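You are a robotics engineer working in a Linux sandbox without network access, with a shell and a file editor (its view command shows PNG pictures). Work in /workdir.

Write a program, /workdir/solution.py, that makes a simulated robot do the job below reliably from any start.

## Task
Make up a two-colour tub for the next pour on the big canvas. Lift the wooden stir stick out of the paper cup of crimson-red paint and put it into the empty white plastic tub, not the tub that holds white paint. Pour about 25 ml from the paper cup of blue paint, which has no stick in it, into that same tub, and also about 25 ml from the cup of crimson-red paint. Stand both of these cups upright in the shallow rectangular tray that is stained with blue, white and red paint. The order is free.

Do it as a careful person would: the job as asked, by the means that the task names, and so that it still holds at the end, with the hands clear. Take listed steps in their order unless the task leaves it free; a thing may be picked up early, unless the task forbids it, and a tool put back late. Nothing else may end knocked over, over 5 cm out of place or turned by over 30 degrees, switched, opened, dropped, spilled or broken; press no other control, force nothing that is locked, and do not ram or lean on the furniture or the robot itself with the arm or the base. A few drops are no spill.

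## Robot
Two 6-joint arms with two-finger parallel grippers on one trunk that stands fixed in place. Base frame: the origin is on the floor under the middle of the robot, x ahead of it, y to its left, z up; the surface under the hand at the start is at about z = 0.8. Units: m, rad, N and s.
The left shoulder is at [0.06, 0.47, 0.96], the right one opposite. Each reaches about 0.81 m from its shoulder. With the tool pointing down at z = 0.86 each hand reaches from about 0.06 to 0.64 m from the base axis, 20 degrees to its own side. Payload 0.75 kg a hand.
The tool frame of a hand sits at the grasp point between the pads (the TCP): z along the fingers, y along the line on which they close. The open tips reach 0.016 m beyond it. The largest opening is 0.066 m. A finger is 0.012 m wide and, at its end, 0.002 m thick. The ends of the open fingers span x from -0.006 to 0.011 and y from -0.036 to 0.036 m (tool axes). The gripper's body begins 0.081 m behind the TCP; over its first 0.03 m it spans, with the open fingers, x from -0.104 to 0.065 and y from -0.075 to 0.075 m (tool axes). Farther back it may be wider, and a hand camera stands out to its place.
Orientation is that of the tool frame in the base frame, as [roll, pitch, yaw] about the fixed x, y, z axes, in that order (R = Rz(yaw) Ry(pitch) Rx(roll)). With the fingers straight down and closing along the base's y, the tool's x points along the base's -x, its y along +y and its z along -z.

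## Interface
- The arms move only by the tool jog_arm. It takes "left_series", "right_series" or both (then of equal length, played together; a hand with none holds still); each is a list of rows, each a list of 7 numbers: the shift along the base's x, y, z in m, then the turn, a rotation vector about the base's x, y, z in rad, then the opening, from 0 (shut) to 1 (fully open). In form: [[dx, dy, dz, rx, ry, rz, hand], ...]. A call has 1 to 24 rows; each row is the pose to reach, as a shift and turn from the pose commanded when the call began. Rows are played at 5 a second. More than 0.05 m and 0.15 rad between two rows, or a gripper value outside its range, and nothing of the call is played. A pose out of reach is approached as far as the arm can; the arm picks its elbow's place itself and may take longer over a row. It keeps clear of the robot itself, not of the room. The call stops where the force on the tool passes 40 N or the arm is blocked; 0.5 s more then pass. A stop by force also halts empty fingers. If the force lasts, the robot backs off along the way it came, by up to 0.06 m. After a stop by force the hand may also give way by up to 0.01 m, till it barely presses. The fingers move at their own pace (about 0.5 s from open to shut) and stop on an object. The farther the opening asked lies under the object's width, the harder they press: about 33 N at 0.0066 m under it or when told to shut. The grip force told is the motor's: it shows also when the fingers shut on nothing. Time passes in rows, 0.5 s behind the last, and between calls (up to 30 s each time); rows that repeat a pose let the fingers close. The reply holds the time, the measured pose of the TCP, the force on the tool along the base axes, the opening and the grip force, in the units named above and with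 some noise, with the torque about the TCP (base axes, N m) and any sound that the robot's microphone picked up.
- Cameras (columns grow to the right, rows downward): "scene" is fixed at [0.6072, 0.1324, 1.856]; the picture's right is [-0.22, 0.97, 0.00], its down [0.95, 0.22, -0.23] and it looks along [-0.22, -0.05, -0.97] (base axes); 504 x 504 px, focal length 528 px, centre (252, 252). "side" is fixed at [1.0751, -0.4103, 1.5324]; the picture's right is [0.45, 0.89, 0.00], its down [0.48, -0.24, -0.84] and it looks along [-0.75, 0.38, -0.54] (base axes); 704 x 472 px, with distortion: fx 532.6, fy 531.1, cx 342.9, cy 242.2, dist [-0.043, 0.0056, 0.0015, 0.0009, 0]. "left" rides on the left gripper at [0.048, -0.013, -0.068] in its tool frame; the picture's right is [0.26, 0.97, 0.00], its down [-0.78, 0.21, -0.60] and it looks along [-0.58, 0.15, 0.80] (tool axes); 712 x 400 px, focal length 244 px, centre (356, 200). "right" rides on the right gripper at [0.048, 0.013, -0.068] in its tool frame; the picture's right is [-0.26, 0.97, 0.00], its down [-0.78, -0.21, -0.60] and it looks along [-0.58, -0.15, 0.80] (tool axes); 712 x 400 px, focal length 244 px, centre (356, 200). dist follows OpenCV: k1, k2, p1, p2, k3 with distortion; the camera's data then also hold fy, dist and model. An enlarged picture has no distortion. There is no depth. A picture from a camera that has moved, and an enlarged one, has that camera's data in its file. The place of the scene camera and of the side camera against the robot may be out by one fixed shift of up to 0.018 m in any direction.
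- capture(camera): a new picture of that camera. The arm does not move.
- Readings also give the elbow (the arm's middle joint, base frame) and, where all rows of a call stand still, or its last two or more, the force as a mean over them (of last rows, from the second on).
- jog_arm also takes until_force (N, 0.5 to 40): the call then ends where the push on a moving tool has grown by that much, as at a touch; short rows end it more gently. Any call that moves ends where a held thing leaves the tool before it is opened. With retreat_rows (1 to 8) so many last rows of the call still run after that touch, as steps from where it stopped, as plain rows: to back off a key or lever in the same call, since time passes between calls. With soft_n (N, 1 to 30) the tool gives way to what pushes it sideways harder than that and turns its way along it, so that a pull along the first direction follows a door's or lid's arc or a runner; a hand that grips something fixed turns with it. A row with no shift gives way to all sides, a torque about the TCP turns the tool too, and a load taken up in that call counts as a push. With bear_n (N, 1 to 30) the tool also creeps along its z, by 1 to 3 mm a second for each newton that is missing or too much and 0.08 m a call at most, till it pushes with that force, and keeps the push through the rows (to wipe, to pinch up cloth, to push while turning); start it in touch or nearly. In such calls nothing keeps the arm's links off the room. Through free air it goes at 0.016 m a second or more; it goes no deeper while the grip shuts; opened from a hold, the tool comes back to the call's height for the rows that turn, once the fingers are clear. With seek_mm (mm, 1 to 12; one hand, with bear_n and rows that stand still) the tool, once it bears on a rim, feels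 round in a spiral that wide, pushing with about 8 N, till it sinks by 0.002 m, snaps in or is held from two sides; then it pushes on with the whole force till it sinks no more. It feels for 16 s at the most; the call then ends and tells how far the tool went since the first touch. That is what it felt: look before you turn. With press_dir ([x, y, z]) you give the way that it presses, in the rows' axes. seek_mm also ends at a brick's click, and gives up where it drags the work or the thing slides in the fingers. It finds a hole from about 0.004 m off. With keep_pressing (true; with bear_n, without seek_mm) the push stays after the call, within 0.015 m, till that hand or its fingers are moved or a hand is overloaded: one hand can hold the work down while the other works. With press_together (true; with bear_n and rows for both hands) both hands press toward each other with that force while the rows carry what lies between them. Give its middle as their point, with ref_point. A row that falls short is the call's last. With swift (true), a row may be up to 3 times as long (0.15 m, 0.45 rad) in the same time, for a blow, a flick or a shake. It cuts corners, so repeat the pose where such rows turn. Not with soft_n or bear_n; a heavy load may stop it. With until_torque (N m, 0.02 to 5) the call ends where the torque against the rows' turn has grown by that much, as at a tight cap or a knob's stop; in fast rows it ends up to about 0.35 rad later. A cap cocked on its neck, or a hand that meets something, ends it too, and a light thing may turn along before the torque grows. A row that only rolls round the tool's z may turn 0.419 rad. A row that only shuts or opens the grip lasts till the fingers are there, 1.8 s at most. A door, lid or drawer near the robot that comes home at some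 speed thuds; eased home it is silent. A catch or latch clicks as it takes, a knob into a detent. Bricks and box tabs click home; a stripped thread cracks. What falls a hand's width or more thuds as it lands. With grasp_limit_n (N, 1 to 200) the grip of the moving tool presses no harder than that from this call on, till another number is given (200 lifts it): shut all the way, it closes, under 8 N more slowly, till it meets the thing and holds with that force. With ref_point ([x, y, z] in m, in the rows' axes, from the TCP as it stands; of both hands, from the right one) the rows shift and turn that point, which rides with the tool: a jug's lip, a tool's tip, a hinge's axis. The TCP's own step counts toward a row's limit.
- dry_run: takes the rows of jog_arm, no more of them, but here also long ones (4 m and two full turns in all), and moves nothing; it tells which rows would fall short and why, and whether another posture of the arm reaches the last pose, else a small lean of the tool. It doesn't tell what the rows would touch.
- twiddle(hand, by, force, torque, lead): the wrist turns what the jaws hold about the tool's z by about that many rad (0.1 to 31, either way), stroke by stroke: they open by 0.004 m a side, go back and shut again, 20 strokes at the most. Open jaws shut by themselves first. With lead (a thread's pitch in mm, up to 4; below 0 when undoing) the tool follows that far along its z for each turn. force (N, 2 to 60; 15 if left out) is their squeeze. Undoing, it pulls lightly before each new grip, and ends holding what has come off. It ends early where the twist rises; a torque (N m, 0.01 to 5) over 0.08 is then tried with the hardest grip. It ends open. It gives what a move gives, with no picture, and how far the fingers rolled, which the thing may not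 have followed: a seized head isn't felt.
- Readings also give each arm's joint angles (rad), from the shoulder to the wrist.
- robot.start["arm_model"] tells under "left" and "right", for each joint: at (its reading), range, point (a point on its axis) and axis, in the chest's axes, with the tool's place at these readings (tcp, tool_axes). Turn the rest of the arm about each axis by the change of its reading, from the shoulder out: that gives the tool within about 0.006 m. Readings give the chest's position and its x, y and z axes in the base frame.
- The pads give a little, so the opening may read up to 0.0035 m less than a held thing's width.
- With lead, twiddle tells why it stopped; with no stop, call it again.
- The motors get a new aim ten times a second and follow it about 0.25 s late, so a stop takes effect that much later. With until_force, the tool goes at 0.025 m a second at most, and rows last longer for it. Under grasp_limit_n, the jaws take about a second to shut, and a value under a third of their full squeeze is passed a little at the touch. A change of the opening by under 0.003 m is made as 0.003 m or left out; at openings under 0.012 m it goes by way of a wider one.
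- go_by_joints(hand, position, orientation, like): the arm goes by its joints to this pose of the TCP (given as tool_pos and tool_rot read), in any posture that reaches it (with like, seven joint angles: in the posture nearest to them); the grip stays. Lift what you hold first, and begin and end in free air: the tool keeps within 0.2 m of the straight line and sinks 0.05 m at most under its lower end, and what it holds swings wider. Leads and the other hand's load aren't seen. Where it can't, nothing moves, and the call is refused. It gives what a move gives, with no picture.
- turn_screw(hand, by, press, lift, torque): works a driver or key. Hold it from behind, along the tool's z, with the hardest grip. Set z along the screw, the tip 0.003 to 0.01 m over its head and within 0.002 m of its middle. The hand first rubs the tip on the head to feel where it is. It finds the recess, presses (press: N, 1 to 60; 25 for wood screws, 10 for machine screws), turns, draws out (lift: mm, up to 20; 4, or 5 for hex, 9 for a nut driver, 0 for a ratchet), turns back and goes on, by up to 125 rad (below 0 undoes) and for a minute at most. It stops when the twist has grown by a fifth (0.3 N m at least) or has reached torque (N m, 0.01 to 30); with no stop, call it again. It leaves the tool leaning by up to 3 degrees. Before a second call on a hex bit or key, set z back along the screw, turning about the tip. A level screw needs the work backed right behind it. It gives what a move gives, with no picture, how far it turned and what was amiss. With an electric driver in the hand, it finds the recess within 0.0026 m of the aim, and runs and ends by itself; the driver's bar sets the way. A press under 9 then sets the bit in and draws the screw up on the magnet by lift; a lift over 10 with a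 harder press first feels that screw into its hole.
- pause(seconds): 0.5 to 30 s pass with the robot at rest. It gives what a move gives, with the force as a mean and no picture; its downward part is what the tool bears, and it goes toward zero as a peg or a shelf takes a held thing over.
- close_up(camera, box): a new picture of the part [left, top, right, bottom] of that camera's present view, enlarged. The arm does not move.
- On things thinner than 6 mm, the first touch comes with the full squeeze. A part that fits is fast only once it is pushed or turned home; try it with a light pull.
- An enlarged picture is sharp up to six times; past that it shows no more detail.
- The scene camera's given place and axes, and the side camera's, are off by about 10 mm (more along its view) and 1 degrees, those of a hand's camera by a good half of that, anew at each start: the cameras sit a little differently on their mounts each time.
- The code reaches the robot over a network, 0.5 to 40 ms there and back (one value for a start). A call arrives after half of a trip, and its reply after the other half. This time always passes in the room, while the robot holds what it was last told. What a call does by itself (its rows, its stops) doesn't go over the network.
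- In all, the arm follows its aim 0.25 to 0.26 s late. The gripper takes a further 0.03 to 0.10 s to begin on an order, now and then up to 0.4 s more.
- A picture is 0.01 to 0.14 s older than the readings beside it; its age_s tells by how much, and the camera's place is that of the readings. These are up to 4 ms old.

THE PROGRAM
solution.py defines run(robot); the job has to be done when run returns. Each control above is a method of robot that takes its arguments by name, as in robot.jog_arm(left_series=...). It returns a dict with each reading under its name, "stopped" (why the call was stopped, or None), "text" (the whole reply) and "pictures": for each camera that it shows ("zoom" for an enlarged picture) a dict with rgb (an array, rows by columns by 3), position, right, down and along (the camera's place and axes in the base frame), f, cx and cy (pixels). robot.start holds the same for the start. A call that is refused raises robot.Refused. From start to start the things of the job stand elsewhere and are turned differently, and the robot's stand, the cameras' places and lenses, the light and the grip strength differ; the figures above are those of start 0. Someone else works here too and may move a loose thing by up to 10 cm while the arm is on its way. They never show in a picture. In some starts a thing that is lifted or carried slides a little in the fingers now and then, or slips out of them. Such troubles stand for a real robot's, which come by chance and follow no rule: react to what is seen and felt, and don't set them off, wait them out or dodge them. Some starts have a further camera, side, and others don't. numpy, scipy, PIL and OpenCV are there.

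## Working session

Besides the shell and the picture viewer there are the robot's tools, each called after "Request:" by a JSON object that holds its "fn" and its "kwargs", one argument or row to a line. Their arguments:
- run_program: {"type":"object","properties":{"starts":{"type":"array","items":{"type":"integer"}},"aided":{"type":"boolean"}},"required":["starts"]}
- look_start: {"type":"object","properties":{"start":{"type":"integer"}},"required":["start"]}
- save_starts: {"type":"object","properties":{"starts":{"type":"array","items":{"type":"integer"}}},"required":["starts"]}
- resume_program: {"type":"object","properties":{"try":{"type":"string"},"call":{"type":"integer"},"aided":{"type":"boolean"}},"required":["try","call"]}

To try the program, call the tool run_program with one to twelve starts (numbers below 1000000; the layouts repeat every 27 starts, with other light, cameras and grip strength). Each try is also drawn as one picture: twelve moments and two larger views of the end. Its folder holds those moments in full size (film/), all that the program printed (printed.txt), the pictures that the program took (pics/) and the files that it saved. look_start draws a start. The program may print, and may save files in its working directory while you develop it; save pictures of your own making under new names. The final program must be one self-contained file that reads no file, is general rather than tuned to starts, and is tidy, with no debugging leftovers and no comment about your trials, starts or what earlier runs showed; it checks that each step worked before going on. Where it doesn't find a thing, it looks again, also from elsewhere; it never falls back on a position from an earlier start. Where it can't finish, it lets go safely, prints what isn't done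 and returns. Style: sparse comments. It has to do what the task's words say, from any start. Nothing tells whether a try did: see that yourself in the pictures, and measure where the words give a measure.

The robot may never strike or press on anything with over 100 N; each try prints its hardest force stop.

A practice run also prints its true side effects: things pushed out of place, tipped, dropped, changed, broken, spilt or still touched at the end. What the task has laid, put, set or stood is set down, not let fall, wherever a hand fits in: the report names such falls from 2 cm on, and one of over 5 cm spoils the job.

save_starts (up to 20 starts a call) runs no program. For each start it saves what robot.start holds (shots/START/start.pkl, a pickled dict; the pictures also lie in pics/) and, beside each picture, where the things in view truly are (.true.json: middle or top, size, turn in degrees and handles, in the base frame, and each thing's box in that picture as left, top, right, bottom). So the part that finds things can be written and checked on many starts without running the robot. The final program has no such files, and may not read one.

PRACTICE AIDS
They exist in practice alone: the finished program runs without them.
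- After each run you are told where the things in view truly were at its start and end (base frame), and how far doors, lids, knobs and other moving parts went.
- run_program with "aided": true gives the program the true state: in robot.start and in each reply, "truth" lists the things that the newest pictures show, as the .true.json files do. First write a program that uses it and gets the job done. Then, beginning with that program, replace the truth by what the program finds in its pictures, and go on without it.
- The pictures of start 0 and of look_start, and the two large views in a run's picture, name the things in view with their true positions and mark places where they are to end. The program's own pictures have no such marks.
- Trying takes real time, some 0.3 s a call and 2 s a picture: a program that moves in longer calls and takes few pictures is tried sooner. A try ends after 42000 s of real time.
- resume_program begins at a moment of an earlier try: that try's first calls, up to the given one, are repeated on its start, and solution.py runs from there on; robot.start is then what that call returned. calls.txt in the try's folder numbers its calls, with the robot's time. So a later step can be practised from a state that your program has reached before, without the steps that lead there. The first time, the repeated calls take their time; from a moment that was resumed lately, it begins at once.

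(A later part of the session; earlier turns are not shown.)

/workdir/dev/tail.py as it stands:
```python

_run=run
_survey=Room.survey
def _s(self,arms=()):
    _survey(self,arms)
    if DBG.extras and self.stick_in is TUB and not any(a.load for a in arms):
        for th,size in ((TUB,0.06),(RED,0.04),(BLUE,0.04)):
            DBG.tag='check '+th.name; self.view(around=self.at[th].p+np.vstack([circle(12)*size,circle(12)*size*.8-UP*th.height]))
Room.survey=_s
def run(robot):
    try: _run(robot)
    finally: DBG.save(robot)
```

```bash
cd /workdir && ls dev && cat dev/build.sh && wc -l dev/p*.py && cat dev/p1_base.py dev/p2_arm.py
```

```text
a.py
arm0.py
base.py
build.sh
data.py
dbg.py
ds.py
e1.py
e2.py
e3.py
e4.py
e5.py
env.py
fake.py
fk.sh
p1_base.py
p2_arm.py
p3_plan.py
p4_view.py
p5_find.py
p6_room.py
p7_job.py
t1.py
t2.py
t_fing.py
t_pour.py
t_rim.py
t_scene.py
t_scene2.py
t_stick.py
t_tray.py
tail.py
#!/bin/bash
# build.sh dev|final
cd /workdir
if [ "$1" = final ]; then
  cat dev/p[1-9]_*.py | grep -v '#D$' | python -c "
import sys,re
s=sys.stdin.read()
s=re.sub(r'\n+(# -{64} )',r'\n\n\n\1',s)
print(s.rstrip())" > solution.py
else
  cat dev/p1_base.py dev/dbg.py dev/p[2-9]_*.py dev/tail.py > solution.py
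fi
python -m py_compile solution.py && wc -l solution.py
  128 dev/p1_base.py
  219 dev/p2_arm.py
  235 dev/p3_plan.py
  163 dev/p4_view.py
  299 dev/p5_find.py
  141 dev/p6_room.py
  370 dev/p7_job.py
 1555 total
"""Two-colour tub: stick into the empty tub, 25 ml each of blue and crimson, both cups into the tray.

A cup is wider than the jaws, so it is pinched by its wall with the hand camera looking into it.
The amount poured is measured from the paint's edge on the cup's wall.
"""
import math
from dataclasses import dataclass

import cv2
import numpy as np
from scipy.optimize import brentq, least_squares
from scipy.spatial.transform import Rotation

TABLE = 0.8
CUP_HEIGHT, CUP_RIM, CUP_FOOT = 0.078, 0.0355, 0.025
TRAY_SIZE, TRAY_FLOOR = (0.19, 0.125), 0.004
STICK_LENGTH, STICK_WIDTH = 0.15, 0.015
CANVAS_SIZE, CANVAS_HEIGHT = (0.61, 0.457), 0.108
DOSE = 25.0

UP = np.array([0.0, 0.0, 1.0])


@dataclass(frozen=True)
class Thing:
    """For a round vessel also its rim, its colour inside, and the foot and slope of a stick leaning in it."""
    name: str
    height: float
    radius: float = 0.0
    bead: float = 0.0
    content: str = ""
    floor: float = 0.0
    lean: float = 0.0


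RED = Thing("crimson cup", CUP_HEIGHT, CUP_RIM, 0.0017, "red", 0.022, 0.96)
BLUE = Thing("blue cup", CUP_HEIGHT, CUP_RIM, 0.0017, "blue", 0.022, 0.96)
TUB = Thing("empty tub", 0.108, 0.0535, 0.001, "shade", 0.04, 0.85)
TRAY = Thing("tray", 0.022)
STICK = Thing("stir stick", 0.002)
CUPS = (BLUE, RED)


class Trouble(Exception):
    """A step did not work out."""


# ---------------------------------------------------------------- geometry

def rx(a):
    c, s = math.cos(a), math.sin(a)
    return np.array([[1, 0, 0], [0, c, -s], [0, s, c]])


def ry(a):
    c, s = math.cos(a), math.sin(a)
    return np.array([[c, 0, s], [0, 1, 0], [-s, 0, c]])


def rz(a):
    c, s = math.cos(a), math.sin(a)
    return np.array([[c, -s, 0], [s, c, 0], [0, 0, 1]])


def rot(v):
    return cv2.Rodrigues(np.asarray(v, float))[0]


def rotvec(R):
    return Rotation.from_matrix(R).as_rotvec()


def norm(v):
    return float(np.linalg.norm(v))


def unit(v):
    return np.asarray(v, float) / norm(v)


def wrap(a):
    return (a + math.pi) % (2 * math.pi) - math.pi


def heading(v):
    return math.atan2(v[1], v[0])


def at_height(p, z):
    return np.array([p[0], p[1], z])


def align(a, b):
    """The least rotation that takes direction a to direction b."""
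    c = np.cross(a, b)
    return rot(c / max(norm(c), 1e-12) * math.atan2(norm(c), np.dot(a, b)))


def circle(n):
    a = np.arange(n) * 2 * math.pi / n
    return np.stack([np.cos(a), np.sin(a), 0 * a], 1)


@dataclass
class Pose:
    p: np.ndarray
    R: np.ndarray

    def __matmul__(self, other):
        return Pose(self.p + self.R @ other.p, self.R @ other.R)

    def inv(self):
        return Pose(-self.R.T @ self.p, self.R.T)

    def apply(self, points):
        return np.asarray(points) @ self.R.T + self.p

    def shifted(self, d):
        return Pose(self.p + d, self.R)

    def back(self, distance):
        return self.shifted(-self.R[:, 2] * distance)


def tool_frame(azimuth, pitch, roll):
    """Fingers toward azimuth, pitched down; roll pi puts the hand camera on top."""
    return rz(azimuth) @ ry(pitch) @ rx(roll) @ ry(math.pi / 2)


# ---------------------------------------------------------------- arms

JOINTS = [0, 1, 3, 4, 5, 6]
PARKED = np.array([-0.3, -0.3, 1.5, 0.0, 1.8, 1.2])


class Kinematics:
    def __init__(self, start, hand):
        model = start["arm_model"][hand]
        points = np.array(model["point"])
        self.shoulder = np.array(start["chest position"]) + points[1]
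        self.upper = norm(points[3] - points[1])
        self.fore = norm(points[5] - points[3])
        self.hand = norm(np.array(model["tcp"]) - points[5])
        self.sign = round(model["axis"][0][2])
        self.low, self.high = np.array(model["range"])[JOINTS].T
        elbow = rz(-self.sign * model["at"][0]) @ (points[3] - points[1])
        self.bend = math.atan2(elbow[0], elbow[2]) - model["at"][1]

    def forward(self, q):
        turn = rz(self.sign * q[0])
        fore = turn @ ry(q[1] + q[2] - math.pi / 2)
        wrist = self.shoulder + turn @ ry(q[1] + self.bend)[:, 2] * self.upper + fore[:, 0] * self.fore
        R = fore @ rx(self.sign * q[3]) @ tool_frame(0, q[4], self.sign * q[5])
        return Pose(wrist + R[:, 2] * self.hand, R)

    def inverse(self, pose):
        """Joint angles with the wrist bent down, well away from stops and singular postures."""
        w = pose.p - pose.R[:, 2] * self.hand - self.shoulder
        c = (w @ w - self.upper ** 2 - self.fore ** 2) / (2 * self.upper * self.fore)
        if not -1 < c < math.cos(0.4):
            return None
        knee, azimuth = math.acos(c), heading(w)
        lean = math.atan2(math.hypot(w[0], w[1]), w[2]) - math.atan2(
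            self.fore * math.sin(knee), self.upper + self.fore * c)
        M = (rz(azimuth) @ ry(lean + knee - math.pi / 2)).T @ pose.R @ ry(-math.pi / 2)
        q = np.array([self.sign * azimuth, lean - self.bend, knee + self.bend,
                      self.sign * math.atan2(M[1, 0], -M[2, 0]), math.acos(np.clip(M[0, 0], -1, 1)),
                      self.sign * math.atan2(M[0, 1], M[0, 2])])
        ok = q[4] > 0.15 and np.all(q > self.low + 0.03) and np.all(q < self.high - 0.03)
        return q if ok else None

    def ease(self, q):
        """How far a posture is from the arm's limits: 1 is comfortable, 0 barely usable."""
        if q is None:
            return -1.0
        stops = min(np.min(q - self.low), np.min(self.high - q))
        return min(1.0, (q[2] - self.bend - 0.5) / 0.4, (q[4] - 0.3) / 0.3, (stops - 0.12) / 0.2,
                   (2.2 - abs(q[3])) / 0.4)


class Arm:
    def __init__(self, robot, hand):
        self.robot, self.hand = robot, hand
        self.kin = Kinematics(robot.start, hand)
        self.side = -self.kin.sign
        self.twist = np.zeros(3)
        self.opening = 1.0
        self.read(robot.start)
        self.friction = np.ones(6)
        self.aim, self.play = self.q.copy(), self.band(self.q) / 2
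        self.mount = self.load = self.hold = self.origin = None

    def read(self, reply):
        self.q = np.array(reply[self.hand + "_joint angles"])[JOINTS]
        self.width = reply[self.hand + "_gripper_width"]
        self.reading = Pose(np.array(reply[self.hand + "_tool_pos"]),
                            Rotation.from_euler("xyz", reply[self.hand + "_tool_rot"]).as_matrix())
        DBG.reply(self, reply)  #D

    @property
    def pose(self):
        """The reading, corrected by the twist that the hand camera has revealed."""
        return Pose(self.reading.p, self.reading.R @ rot(self.twist))

    def solve(self, pose):
        return self.kin.inverse(Pose(pose.p, pose.R @ rot(-self.twist)))

    def ease(self, pose):
        return self.kin.ease(self.solve(pose))

    def band(self, q):
        """How far each joint's aim must turn back before friction lets the joint follow."""
        tool = self.kin.forward(q)
        reach = norm((tool.p - tool.R[:, 2] * 0.15 - self.kin.shoulder)[:2])
        return self.friction * np.array([0.005, 0.012 + 0.055 * reach, 0.013, 0.004, 0.005, 0.005])

    def send(self, aims, **options):
        origin, band = self.kin.forward(self.aim), self.band(aims[-1])
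        rows, play = [], self.play
        for last, aim in zip([self.aim] + aims, aims):
            pose = self.kin.forward(aim)
            rows.append([*(pose.p - origin.p).tolist(), *rotvec(pose.R @ origin.R.T).tolist(), self.opening])
            play = np.clip(play - (aim - last), 0, self.band(aim))
        change = aims[-1] - self.aim
        expected = self.q + change + play - self.play
        reply = self.robot.jog_arm(**{self.hand + "_series": rows}, **options)
        self.read(reply)
        if reply["stopped"]:
            self.aim, self.play = self.q.copy(), band / 2
            if "left the tool" in reply["stopped"]:
                self.load = None
            raise Trouble(f"the {self.hand} arm was stopped: {reply['stopped']}")
        for joint in (1, 2):
            crossed = (play - self.play)[joint] / band[joint]
            if abs(crossed) > 0.7 and np.abs(change).max() < 0.25:
                surprise = (self.q - expected)[joint] * np.sign(crossed) / band[joint]
                self.friction[joint] = np.clip(self.friction[joint] * (1 + 0.6 * surprise), 0.5, 2)
        self.aim, self.play = aims[-1], play

    def follow(self, path):
        """Play joint postures, leading each joint across its friction band."""
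        offset = self.q - self.aim - self.play
        play, last, aims = self.play, self.q, [self.aim]
        for i, q in enumerate(path):
            ahead = path[min(i + 2, len(path) - 1)] - last
            goal = np.where(ahead > 0.002, 0, np.where(ahead < -0.002, self.band(q), play))
            play = goal if i == len(path) - 1 else play + np.clip(goal - play, -0.025, 0.025)
            last = q
            aims += self.split(aims[-1], q - offset - play)
        rows = aims[1:]
        for part in np.array_split(np.array(rows), math.ceil(len(rows) / 24)):
            self.send(list(part))

    def split(self, a, b):
        A, B = self.kin.forward(a), self.kin.forward(b)
        n = max(1, math.ceil(max(norm(B.p - A.p) / 0.042, norm(rotvec(B.R @ A.R.T)) / 0.135)))
        return [a + (b - a) * k / n for k in range(1, n + 1)]

    def postures(self, poses):
        path = [self.solve(pose) for pose in poses]
        if any(q is None for q in path) or np.abs(np.diff([self.q] + path, axis=0)).max() > 0.6:
            raise Trouble(f"the {self.hand} arm cannot follow this path")
        return path

    def glide(self, goal, step=0.015):
        self.follow(self.postures(straight(self.pose, goal, step)))

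    def settle(self, goal, within):
        """Nudge the aim until the readings agree with the goal."""
        q = self.postures([goal])[0]
        for _ in range(6):
            if norm(self.pose.p - goal.p) < within and norm(rotvec(self.pose.R @ goal.R.T)) < 0.025:
                return
            self.follow([(self.q + q) / 2, q])

    def reach(self, goal, step=0.015, within=0.002):
        self.glide(goal, step)
        self.settle(goal, within)
        DBG.miss(self, goal)  #D

    def swing(self, q):
        """Move by the joints."""
        far = max(norm(self.kin.forward(q).p - self.reading.p) / 0.03, np.abs(q - self.q).max() / 0.1)
        self.follow([self.q + (q - self.q) * s for s in eased(far)])

    def go(self, goal):
        q = self.solve(goal)
        if q is None:
            raise Trouble(f"the {self.hand} arm cannot reach this pose")
        self.swing(q)

    def park(self):
        if np.abs(self.q - PARKED).max() > 0.1:
            self.swing(PARKED)

    def grip(self, opening, force=None, rows=3):
        self.opening = opening
        self.send([self.aim] * rows, **({"grasp_limit_n": force} if force else {}))

    def wait(self, seconds):
        self.read(self.robot.pause(seconds=seconds))

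    def find_camera(self):
        picture = self.robot.capture(camera=self.hand)["pictures"][self.hand]
        mount, sure = find_mount(picture, self.reading, self.width)
        DBG.log("mount", self.hand, mount.p, sure)  #D
        if sure < 0.5:
            raise Trouble(f"the {self.hand} camera does not show the fingers")
        self.mount = mount

    def window(self):
        """A view that tells only which pixels the fingers and a held cup leave free."""
        view = View(self.robot.start["pictures"][self.hand], self.mount)
        view.clear[int(view.project(UP * 0.016)[1]):] = 0
        self.mask_cup(view)
        return view

    def mask_cup(self, view):
        if self.load in CUPS:
            cv2.fillConvexPoly(view.clear, view.outline(self.hold.inv().apply(CUP_POINTS * [1.08, 1.08, 1])), 0)

    def view(self, around=None):
        """A picture from the hand; with points given in the tool frame, a close-up of them."""
        if around is None:
            reply = self.robot.capture(camera=self.hand)
        else:
            reply = self.robot.close_up(camera=self.hand, box=self.window().box(around))
        DBG.pic(DBG.tag, reply, self)  #D
        view = hand_view(next(iter(reply["pictures"].values())), self.mount, self.width)
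        if around is None:
            self.mask_cup(view)
        view.pose = self.pose @ self.mount
        return view


def eased(steps):
    """Fractions of a move that starts and ends gently."""
    n = max(2, math.ceil(steps * 1.3))
    s = np.arange(1, n + 1) / n
    return s - 0.6 * np.sin(2 * math.pi * s) / (2 * math.pi)


def straight(a, b, step):
    turn = rotvec(b.R @ a.R.T)
    return [Pose(a.p + (b.p - a.p) * s, rot(turn * s) @ a.R)
            for s in eased(max(norm(b.p - a.p) / step, norm(turn) / (4 * step)))]
```

```bash
cd /workdir && cat dev/p3_plan.py dev/p4_view.py
```

```text
# ---------------------------------------------------------------- planning

HOVER = TABLE + 0.215
PINCH_OPENING = 0.45
TAPER = math.atan2(CUP_RIM - CUP_FOOT, CUP_HEIGHT)


def lattice(xs, ys, zs):
    return np.array([(x, y, z) for x in xs for y in ys for z in zs])


CUP_POINTS = np.vstack([circle(12) * CUP_RIM, circle(12) * (CUP_RIM + CUP_FOOT) / 2 - UP * CUP_HEIGHT / 2,
                        circle(12) * CUP_FOOT - UP * CUP_HEIGHT])
STICK_POINTS = lattice((-STICK_WIDTH / 2, STICK_WIDTH / 2), [0], np.linspace(0, STICK_LENGTH, 8))
BODY_POINTS = np.vstack([
    lattice((-0.022, 0.025), np.linspace(-0.075, 0.075, 7), (-0.078, -0.11)),
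    lattice((-0.106, -0.083, -0.06), (-0.022, 0.022), (-0.095, -0.135)),
    lattice((0.04, 0.065), (-0.025, 0.025), (-0.065, -0.09)),
    lattice((-0.035, 0.035), (-0.035, 0.035), (-0.14, -0.17, -0.2, -0.23))])


def hand_points(opening):
    sections = ((0.016, -0.006, 0.011, 0.003), (-0.005, -0.011, 0.015, 0.012),
                (-0.03, -0.018, 0.021, 0.024), (-0.055, -0.024, 0.026, 0.033))
    fingers = [(x, s * (opening * 0.033 + y), z) for z, x0, x1, thick in sections
               for x in (x0, x1) for y in (0, thick) for s in (-1, 1)]
    return np.vstack([BODY_POINTS, fingers])


def laden_points(load, hold):
    return np.vstack([hand_points(0.1), hold.inv().apply(STICK_POINTS if load is STICK else CUP_POINTS)])


@dataclass
class Solid:
    """An upright cylinder, or with half-sizes a box, that stands on the table."""
    centre: np.ndarray
    top: float
    radius: float = 0.0
    half: tuple = (0.0, 0.0)
    yaw: float = 0.0

    def distance(self, points):
        d = np.abs((points[:, :2] - self.centre[:2]) @ rz(self.yaw)[:2, :2]) - self.half
        flat = np.linalg.norm(np.maximum(d, 0), axis=1) + np.minimum(d.max(1), 0) - self.radius
        over = points[:, 2] - self.top
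        return np.hypot(np.maximum(flat, 0), np.maximum(over, 0)) + np.minimum(np.maximum(flat, over), 0)


def clearance(poses, points, solids):
    swept = np.vstack([pose.apply(points) for pose in poses])
    return min(float(solid.distance(swept).min()) for solid in solids)


def merit(arm, poses, points, solids):
    """Over 0 where all poses can be reached without touching anything; 1 where that is easy."""
    ease = 1.0
    for pose in poses:
        ease = min(ease, arm.ease(pose))
        if ease < 0:
            return -1.0
    return min(0.3 + 0.7 * ease, (clearance(poses, points, solids) - 0.006) / 0.025)


def best(options):
    """The (score, choice) with the highest score."""
    return max(options, key=lambda option: option[0], default=(-1.0, None))


def bearing(arm, p):
    return heading(p - arm.kin.shoulder)


def best_azimuth(arm, p, rate):
    """The way for the fingers to point at p; all keep the wrist's roll on one side of its stop."""
    options = []
    for turn in np.radians(np.arange(10, 131, 8)):
        azimuth = bearing(arm, p) - arm.side * turn
        options.append((rate(azimuth) - 0.05 * abs(turn - 0.5), azimuth))
    return best(options)


def raised(arm, pose, z):
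    """The pose at height z, drawn toward the shoulder as far as the reach demands."""
    inward = unit(at_height(arm.kin.shoulder - pose.back(arm.kin.hand).p, 0))
    for pull in np.arange(0, 0.2, 0.005):
        goal = Pose(at_height(pose.p, z) + inward * pull, pose.R)
        q = arm.solve(goal)
        if q is not None and q[2] - arm.kin.bend > 0.62:
            return goal
    return Pose(at_height(pose.p, z), pose.R)


def shown(view, points, solids):
    """The share of the points that the view shows, with none of the solids in front."""
    rays = points[:, None] + (view.pose.p - points)[:, None] * np.linspace(0.03, 0.6, 12)[:, None]
    free = np.all([solid.distance(rays.reshape(-1, 3)).reshape(len(points), -1) > 0 for solid in solids], axis=(0, 2))
    return float((view.at(view.clear, points[None])[0] * free).mean())


def plan_look(arm, R, points, solids, asides=(0.3, 0.5, 0.7), higher=0.0):
    """A pose, turned from R about the vertical, whose camera sees the points to one side of the fingers."""
    window, target = arm.window(), points.mean(0)
    options = []
    for turn, aside, z in lattice(np.radians(np.arange(-60, 61, 15)), asides, higher + np.array([0.01, 0.05, 0.09])):
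        turned = rz(turn) @ R
        ray, camera = turned @ [-0.15, aside * arm.side, 1], turned @ arm.mount.p
        p = target - ray * (target[2] - HOVER - z - camera[2]) / ray[2] - camera
        pose = raised(arm, Pose(p, turned), HOVER + z)
        q = arm.solve(pose)
        if arm.kin.ease(q) > 0.15 and (arm.load is None or abs(q[5] - arm.q[5]) < 2.5):
            window.pose = pose @ arm.mount
            options.append((shown(window, points, solids) - 0.06 * abs(turn) - 0.5 * z - 0.05 * abs(aside), pose))
    return best(options)


def sweep(arm, a, b, step=0.02):
    """Poses from a to b round the shoulder, turning about the vertical so that a cup stays upright."""
    origin = at_height(arm.kin.shoulder, 0)
    polar = []
    for pose in (a, b):
        wrist = pose.back(arm.kin.hand).p - origin
        polar.append(np.array([heading(wrist), norm(wrist[:2]), wrist[2],
                               wrap(heading(pose.R[:, 2]) - heading(wrist))]))
    change = polar[1] - polar[0]
    yaw = change[0] + change[3]
    rest = rotvec((rz(yaw) @ a.R).T @ b.R)
    poses = []
    for s in eased(max(norm(b.p - a.p) / step, abs(yaw) / (4 * step), norm(rest) / (4 * step))):
        azimuth, radius, z, _ = polar[0] + change * s
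        R = rz(yaw * s) @ a.R @ rot(rest * s)
        poses.append(Pose(origin + rz(azimuth) @ [radius, 0, z] + R[:, 2] * arm.kin.hand, R))
    return poses


def route(arm, goal, solids):
    """Poses that take the load up as far as the things in the way demand, across, and down to goal."""
    start, points = arm.pose, laden_points(arm.load, arm.hold)
    for z in np.arange(min(start.p[2], goal.p[2]), TABLE + 0.36, 0.015):
        a, b = (raised(arm, pose, z) if pose.p[2] < z - 0.004 else pose for pose in (start, goal))
        across = sweep(arm, a, b)
        if clearance(across, points, solids) > min(0.025, clearance([goal], points, solids) - 0.003):
            return ([] if a is start else straight(start, a, 0.012)) + across + (
                [] if b is goal else straight(b, goal, 0.012))
    raise Trouble(f"there is no free way for the {arm.load.name}")


def pinch_hold(arm, pitch):
    """The tool in the cup's frame (origin amid the rim, x the way the fingers point).

    The finger reaches only so deep that it spans a short chord of the curved wall, amid the wall's
    nearest part; across a long chord the squeeze would twist the cup out of true.
    """
    c, s, slope = math.cos(pitch), math.sin(pitch), math.tan(pitch - 0.23)
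    depth = min(0.027, (0.033 - 0.012 * s) * slope - 0.006 * c)
    ahead = (depth + 0.006 * c) / slope / 2
    R = tool_frame(0, pitch, math.pi)
    tcp = np.array([ahead - 0.005, 0, -depth]) - R @ [0.0025, 0, 0.016]
    return Pose(np.array([0, -arm.side * 0.0325, 0]), rx(arm.side * TAPER)) @ Pose(tcp, R)


def plan_stand(arm, hold, rim, solids):
    """The azimuth for taking up or setting down a cup whose rim's middle is at rim."""
    hand, laden = hand_points(PINCH_OPENING), laden_points(RED, hold)

    def rate(azimuth):
        low = Pose(rim, rz(azimuth)) @ hold
        lifted = low.shifted(UP * 0.04)
        score = merit(arm, [low, lifted, low.back(0.045)], hand, solids)
        if score > 0:
            score = min(score, 0.5 + merit(arm, straight(lifted, raised(arm, low, HOVER), 0.06), laden, solids))
        return score

    return best_azimuth(arm, rim, rate)


def plan_pinch(arm, rim, solids, pitches):
    """The hold and the grasp for a standing cup, preferring the first of the pitches."""
    options = []
    for pitch in pitches:
        hold = pinch_hold(arm, math.radians(pitch))
        score, azimuth = plan_stand(arm, hold, rim, solids)
        options.append((min(score, 0.7) - 0.015 * abs(pitch - pitches[0]), (hold, azimuth)))
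        if score > 0.7:
            break
    return best(options)


def pour_pose(arm, tub, azimuth, tilt):
    """The tool's pose with the cup tilted and its lip over the middle of the tub, as low as is safe."""
    R = rz(azimuth) @ rx(-arm.side * tilt)
    lip = np.array([0, arm.side * CUP_RIM, 0])
    drop = -((CUP_POINTS - lip) @ R.T)[:, 2].min()
    return Pose(tub + UP * (0.028 + drop) - R @ lip, R) @ arm.hold


def plan_pour(arm, tub, solids):
    tilts = np.radians([0, 20, 40, 60, 80])
    return best_azimuth(arm, tub, lambda azimuth: merit(
        arm, [pour_pose(arm, tub, azimuth, tilt) for tilt in tilts], hand_points(0.1), solids))


def plan_stick_grasp(arm, stick, solids):
    """A hold on the faces of a leaning stick, near its clean end."""
    options = []
    for slant in np.radians([0, 15, -15, 30, -30, 45, -45]):
        for roll in (0, math.pi):
            hold = Pose(UP * 0.012, ry(slant) @ rz(roll))
            grasp = stick @ hold
            poses = [grasp, grasp.back(0.04), grasp.shifted(UP * 0.05), raised(arm, grasp, HOVER + 0.03)]
            options.append((merit(arm, poses, hand_points(PINCH_OPENING), solids) - abs(slant), hold))
    return best(options)


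def plan_stick_drop(arm, tub, solids):
    """The tool's pose with the stick on the tub's floor, steep enough for the fingers to clear the rim."""
    options = []
    for turn in np.radians(np.arange(-120, 121, 15)):
        toward, tilt = bearing(arm, tub) + math.pi + turn, math.radians(64)
        R = stick_axes(toward, tilt)
        foot = at_height(tub, TABLE + 0.006) - rz(toward)[:, 0] * 0.02
        pose = Pose(foot - R[:, 2] * STICK_LENGTH, R) @ arm.hold
        score = merit(arm, [pose, pose.shifted(UP * 0.135), pose.back(0.05)], hand_points(0.3), solids)
        options.append((score - 0.2 * abs(turn), pose))
    return best(options)


def stick_axes(toward, tilt):
    """Axes of a stick whose clean end rises toward a heading: z to the painted end, y out of a face."""
    c, s = np.cos(toward), np.sin(toward)
    down = -np.stack([c * np.cos(tilt), s * np.cos(tilt), np.sin(tilt)], -1)
    across = np.stack([-s, c, 0 * c], -1)
    return np.stack([across, np.cross(down, across), down], -1)


# ---------------------------------------------------------------- pictures

def camera_pose(picture):
    R = np.array([picture["right"], picture["down"], picture["along"]]).T
    return Pose(np.array(picture["position"]), Rotation.from_matrix(R).as_matrix())


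class View:
    """A white-balanced picture and the pose of its camera."""

    def __init__(self, picture, pose=None):
        self.pose = pose or camera_pose(picture)
        self.f = np.array([picture["f"], picture.get("fy") or picture["f"]])
        self.centre = np.array([picture["cx"], picture["cy"]]) - 0.5
        rgb = picture["rgb"].astype(np.float32)
        if picture.get("dist") is not None:
            K = np.array([[self.f[0], 0, self.centre[0]], [0, self.f[1], self.centre[1]], [0, 0, 1]])
            rgb = cv2.undistort(rgb, K, np.array(picture["dist"], float))
        grey = rgb.min(2)
        bright = rgb[::3, ::3][grey[::3, ::3] >= np.median(grey)] + 1
        cast = np.median(bright / bright.mean(1, keepdims=True), axis=0)
        self.rgb = rgb / (cast * np.percentile(bright.mean(1), 75)).astype(np.float32)
        self.clear = np.ones(grey.shape, np.float32)

    def project(self, points):
        local = (np.asarray(points, np.float32) - self.pose.p.astype(np.float32)) @ self.pose.R.astype(np.float32)
        return (local[..., :2] / np.maximum(local[..., 2:], 0.005) * self.f + self.centre).astype(np.float32)

    def onto(self, pixels, z):
        """Where the rays through these pixels meet the height z."""
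        flat = (np.asarray(pixels) - self.centre) / self.f
        rays = np.concatenate([flat, np.ones_like(flat[..., :1])], -1) @ self.pose.R.T
        return self.pose.p + rays * (z - self.pose.p[2]) / rays[..., 2:]

    def scale(self, point):
        """Pixels per metre at this point."""
        return self.f[0] / max((point - self.pose.p) @ self.pose.R[:, 2], 0.01)

    def box(self, points):
        """The part of the picture that holds these points."""
        pixels, size = self.project(points), self.clear.shape[::-1]
        low = np.clip(pixels.min(0) - 6, 0, np.subtract(size, 40))
        return [int(v) for v in (*low, *np.clip(pixels.max(0) + 6, low + 40, size))]

    def at(self, image, points):
        return lookup(image, self.project(points))

    def smooth(self, blur):
        return cv2.GaussianBlur(self.rgb, (0, 0), blur)

    def colour(self, name, blur=0.8):
        """From 0 to 1: how much each pixel looks like the named stuff."""
        r, g, b = cv2.split(self.smooth(blur))
        if name == "red":
            like = ramp((r - np.maximum(1.3 * g, b)) / (r + 0.03), 0.25, 0.5)
        elif name == "blue":
            like = ramp((b - np.maximum(1.3 * r, g)) / (b + 0.03), 0.25, 0.45)
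        elif name == "stain":
            like = ramp((b - r) / (b + 0.1), 0.25, 0.45)
        elif name == "violet":
            like = ramp((np.minimum(r, b) - g) / (b + 0.2), 0.05, 0.15)
        elif name == "wood":
            like = ramp((g - b) / (r + 0.1), 0.1, 0.2) * ramp((r - g) / (r + 0.1), 0.02, 0.08)
        else:
            like = ramp(g, 0.5, 0.3)
        return like * self.clear

    def outline(self, points):
        return cv2.convexHull(np.clip(self.project(points), -5000, 5000).astype(np.int32))

    def edges(self, blur, faint=0.02, power=1.0):
        """Each pixel's edge direction as a doubled angle, of length 1 for a clear edge."""
        log = np.log(self.smooth(blur) + 0.15)
        gx, gy = (cv2.Sobel(log, -1, *order, scale=blur / 8) for order in ((1, 0), (0, 1)))
        xx, yy, xy = (gx * gx).mean(2), (gy * gy).mean(2), (gx * gy).mean(2)
        weight = self.clear / (xx + yy + faint ** 2) ** power
        return np.dstack([(yy - xx) * weight, -2 * xy * weight])


def ramp(value, zero, one):
    return np.clip((value - zero) / (one - zero), 0, 1)


def lookup(image, pixels):
    return cv2.remap(image, pixels.astype(np.float32), None, cv2.INTER_LINEAR)


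def tangents(pixels):
    t = np.gradient(pixels, axis=-2)
    return t / (np.linalg.norm(t, axis=-1, keepdims=True) + 1e-9)


def normals(pixels):
    return tangents(pixels)[..., ::-1] * [1, -1]


def traced(edges, pixels):
    """How well the picture's edges run along each curve, point by point."""
    t, e = tangents(pixels), lookup(edges, pixels)
    return e[..., 0] * (t[..., 0] ** 2 - t[..., 1] ** 2) + e[..., 1] * 2 * t[..., 0] * t[..., 1]


def search(score, middle, span, first=3000, rounds=7):
    """The parameters within middle ± span that score best, and their score."""
    random = np.random.default_rng(0)
    low, high = np.subtract(middle, span), np.add(middle, span)
    pool = np.vstack([middle, random.uniform(low, high, (first, len(low)))])
    values = np.concatenate([score(part) for part in np.array_split(pool, first // 4000 + 1)])
    step = np.array(span) * first ** (-1 / len(low)) * 2
    for _ in range(rounds):
        order = np.argsort(-values)[:30]
        pool, values = pool[order], values[order]
        mixed = pool[random.integers(30, size=(3, 500))]
        fresh = mixed[0] + 0.5 * (mixed[1] - mixed[2]) * random.random((500, 1))
        fresh = np.clip(fresh + random.normal(size=fresh.shape) * step * random.random((500, 1)), low, high)
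        pool, values = np.vstack([pool, fresh]), np.concatenate([values, score(fresh)])
        step = step * 0.7
    return pool[values.argmax()], float(values.max())


# ---------------------------------------------------------------- the hand cameras

def finger_outlines(width, back=0.9):
    """Outer edge, tip and inner edge of each finger in the tool frame, running clockwise in the picture."""
    tip = np.array([[0.0088, 0.002, 0.016], [0.0088, 0, 0.016], [-0.001, 0, 0.016]]) + [0, width / 2, 0]
    outer, inner = np.array([0.0061, 0.0129, -0.03]), np.array([-0.0108, 0.0029, -0.03])
    edges = [np.linspace(tip[0] + outer * back, tip[0] + outer * 0.1, 12),
             np.linspace(tip[1], tip[2], 8)[1:-1],
             np.linspace(tip[2] + inner * 0.1, tip[2] + inner * back, 12)]
    return [edge * [1, -1, 1] for edge in edges] + [edge[::-1] for edge in edges[::-1]]


def find_mount(picture, tool, width):
    """Where the hand camera really sits in the tool frame, from where it sees the fingers."""
    view = View(picture, tool.inv() @ camera_pose(picture))
    light = view.smooth(1.0).max(2)

    def contrast(image, shifts, gap):
        steps = []
        for edge in finger_outlines(width):
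            pixels = view.project(edge - shifts[:, None])
            out = normals(pixels) * gap
            steps.append(lookup(image, pixels + out) - lookup(image, pixels - out))
        return np.hstack(steps)

    log = np.log(light + 0.1)
    shift, quality = search(lambda s: np.tanh(contrast(log, s, 3) / 0.6).mean(1), np.zeros(3), [0.024] * 3, 12000)
    shift, _ = search(lambda s: np.sqrt(np.maximum(contrast(light, s, 0.7), 0)).mean(1), shift, [0.005] * 3, 1000)
    return view.pose.shifted(shift), quality


def hand_view(picture, mount, width):
    """The hand camera's view in the tool frame, with the fingers blanked out."""
    view = View(picture, mount)
    edges = [view.project(edge).astype(np.int32) for edge in finger_outlines(width, 1.6)]
    rgb = view.smooth(2.0)
    hidden = ((rgb.max(2) < 0.3) & (rgb.max(2) < 1.4 * rgb.min(2) + 0.02)).astype(np.uint8)
    hidden[:max(0, min(edges[1][0, 1], edges[4][-1, 1]))] = 0
    for finger in (edges[:3], edges[3:]):
        cv2.fillPoly(hidden, [np.vstack(finger)], 1)
    view.clear -= cv2.dilate(hidden, np.ones((9, 9), np.uint8))
    return view
```

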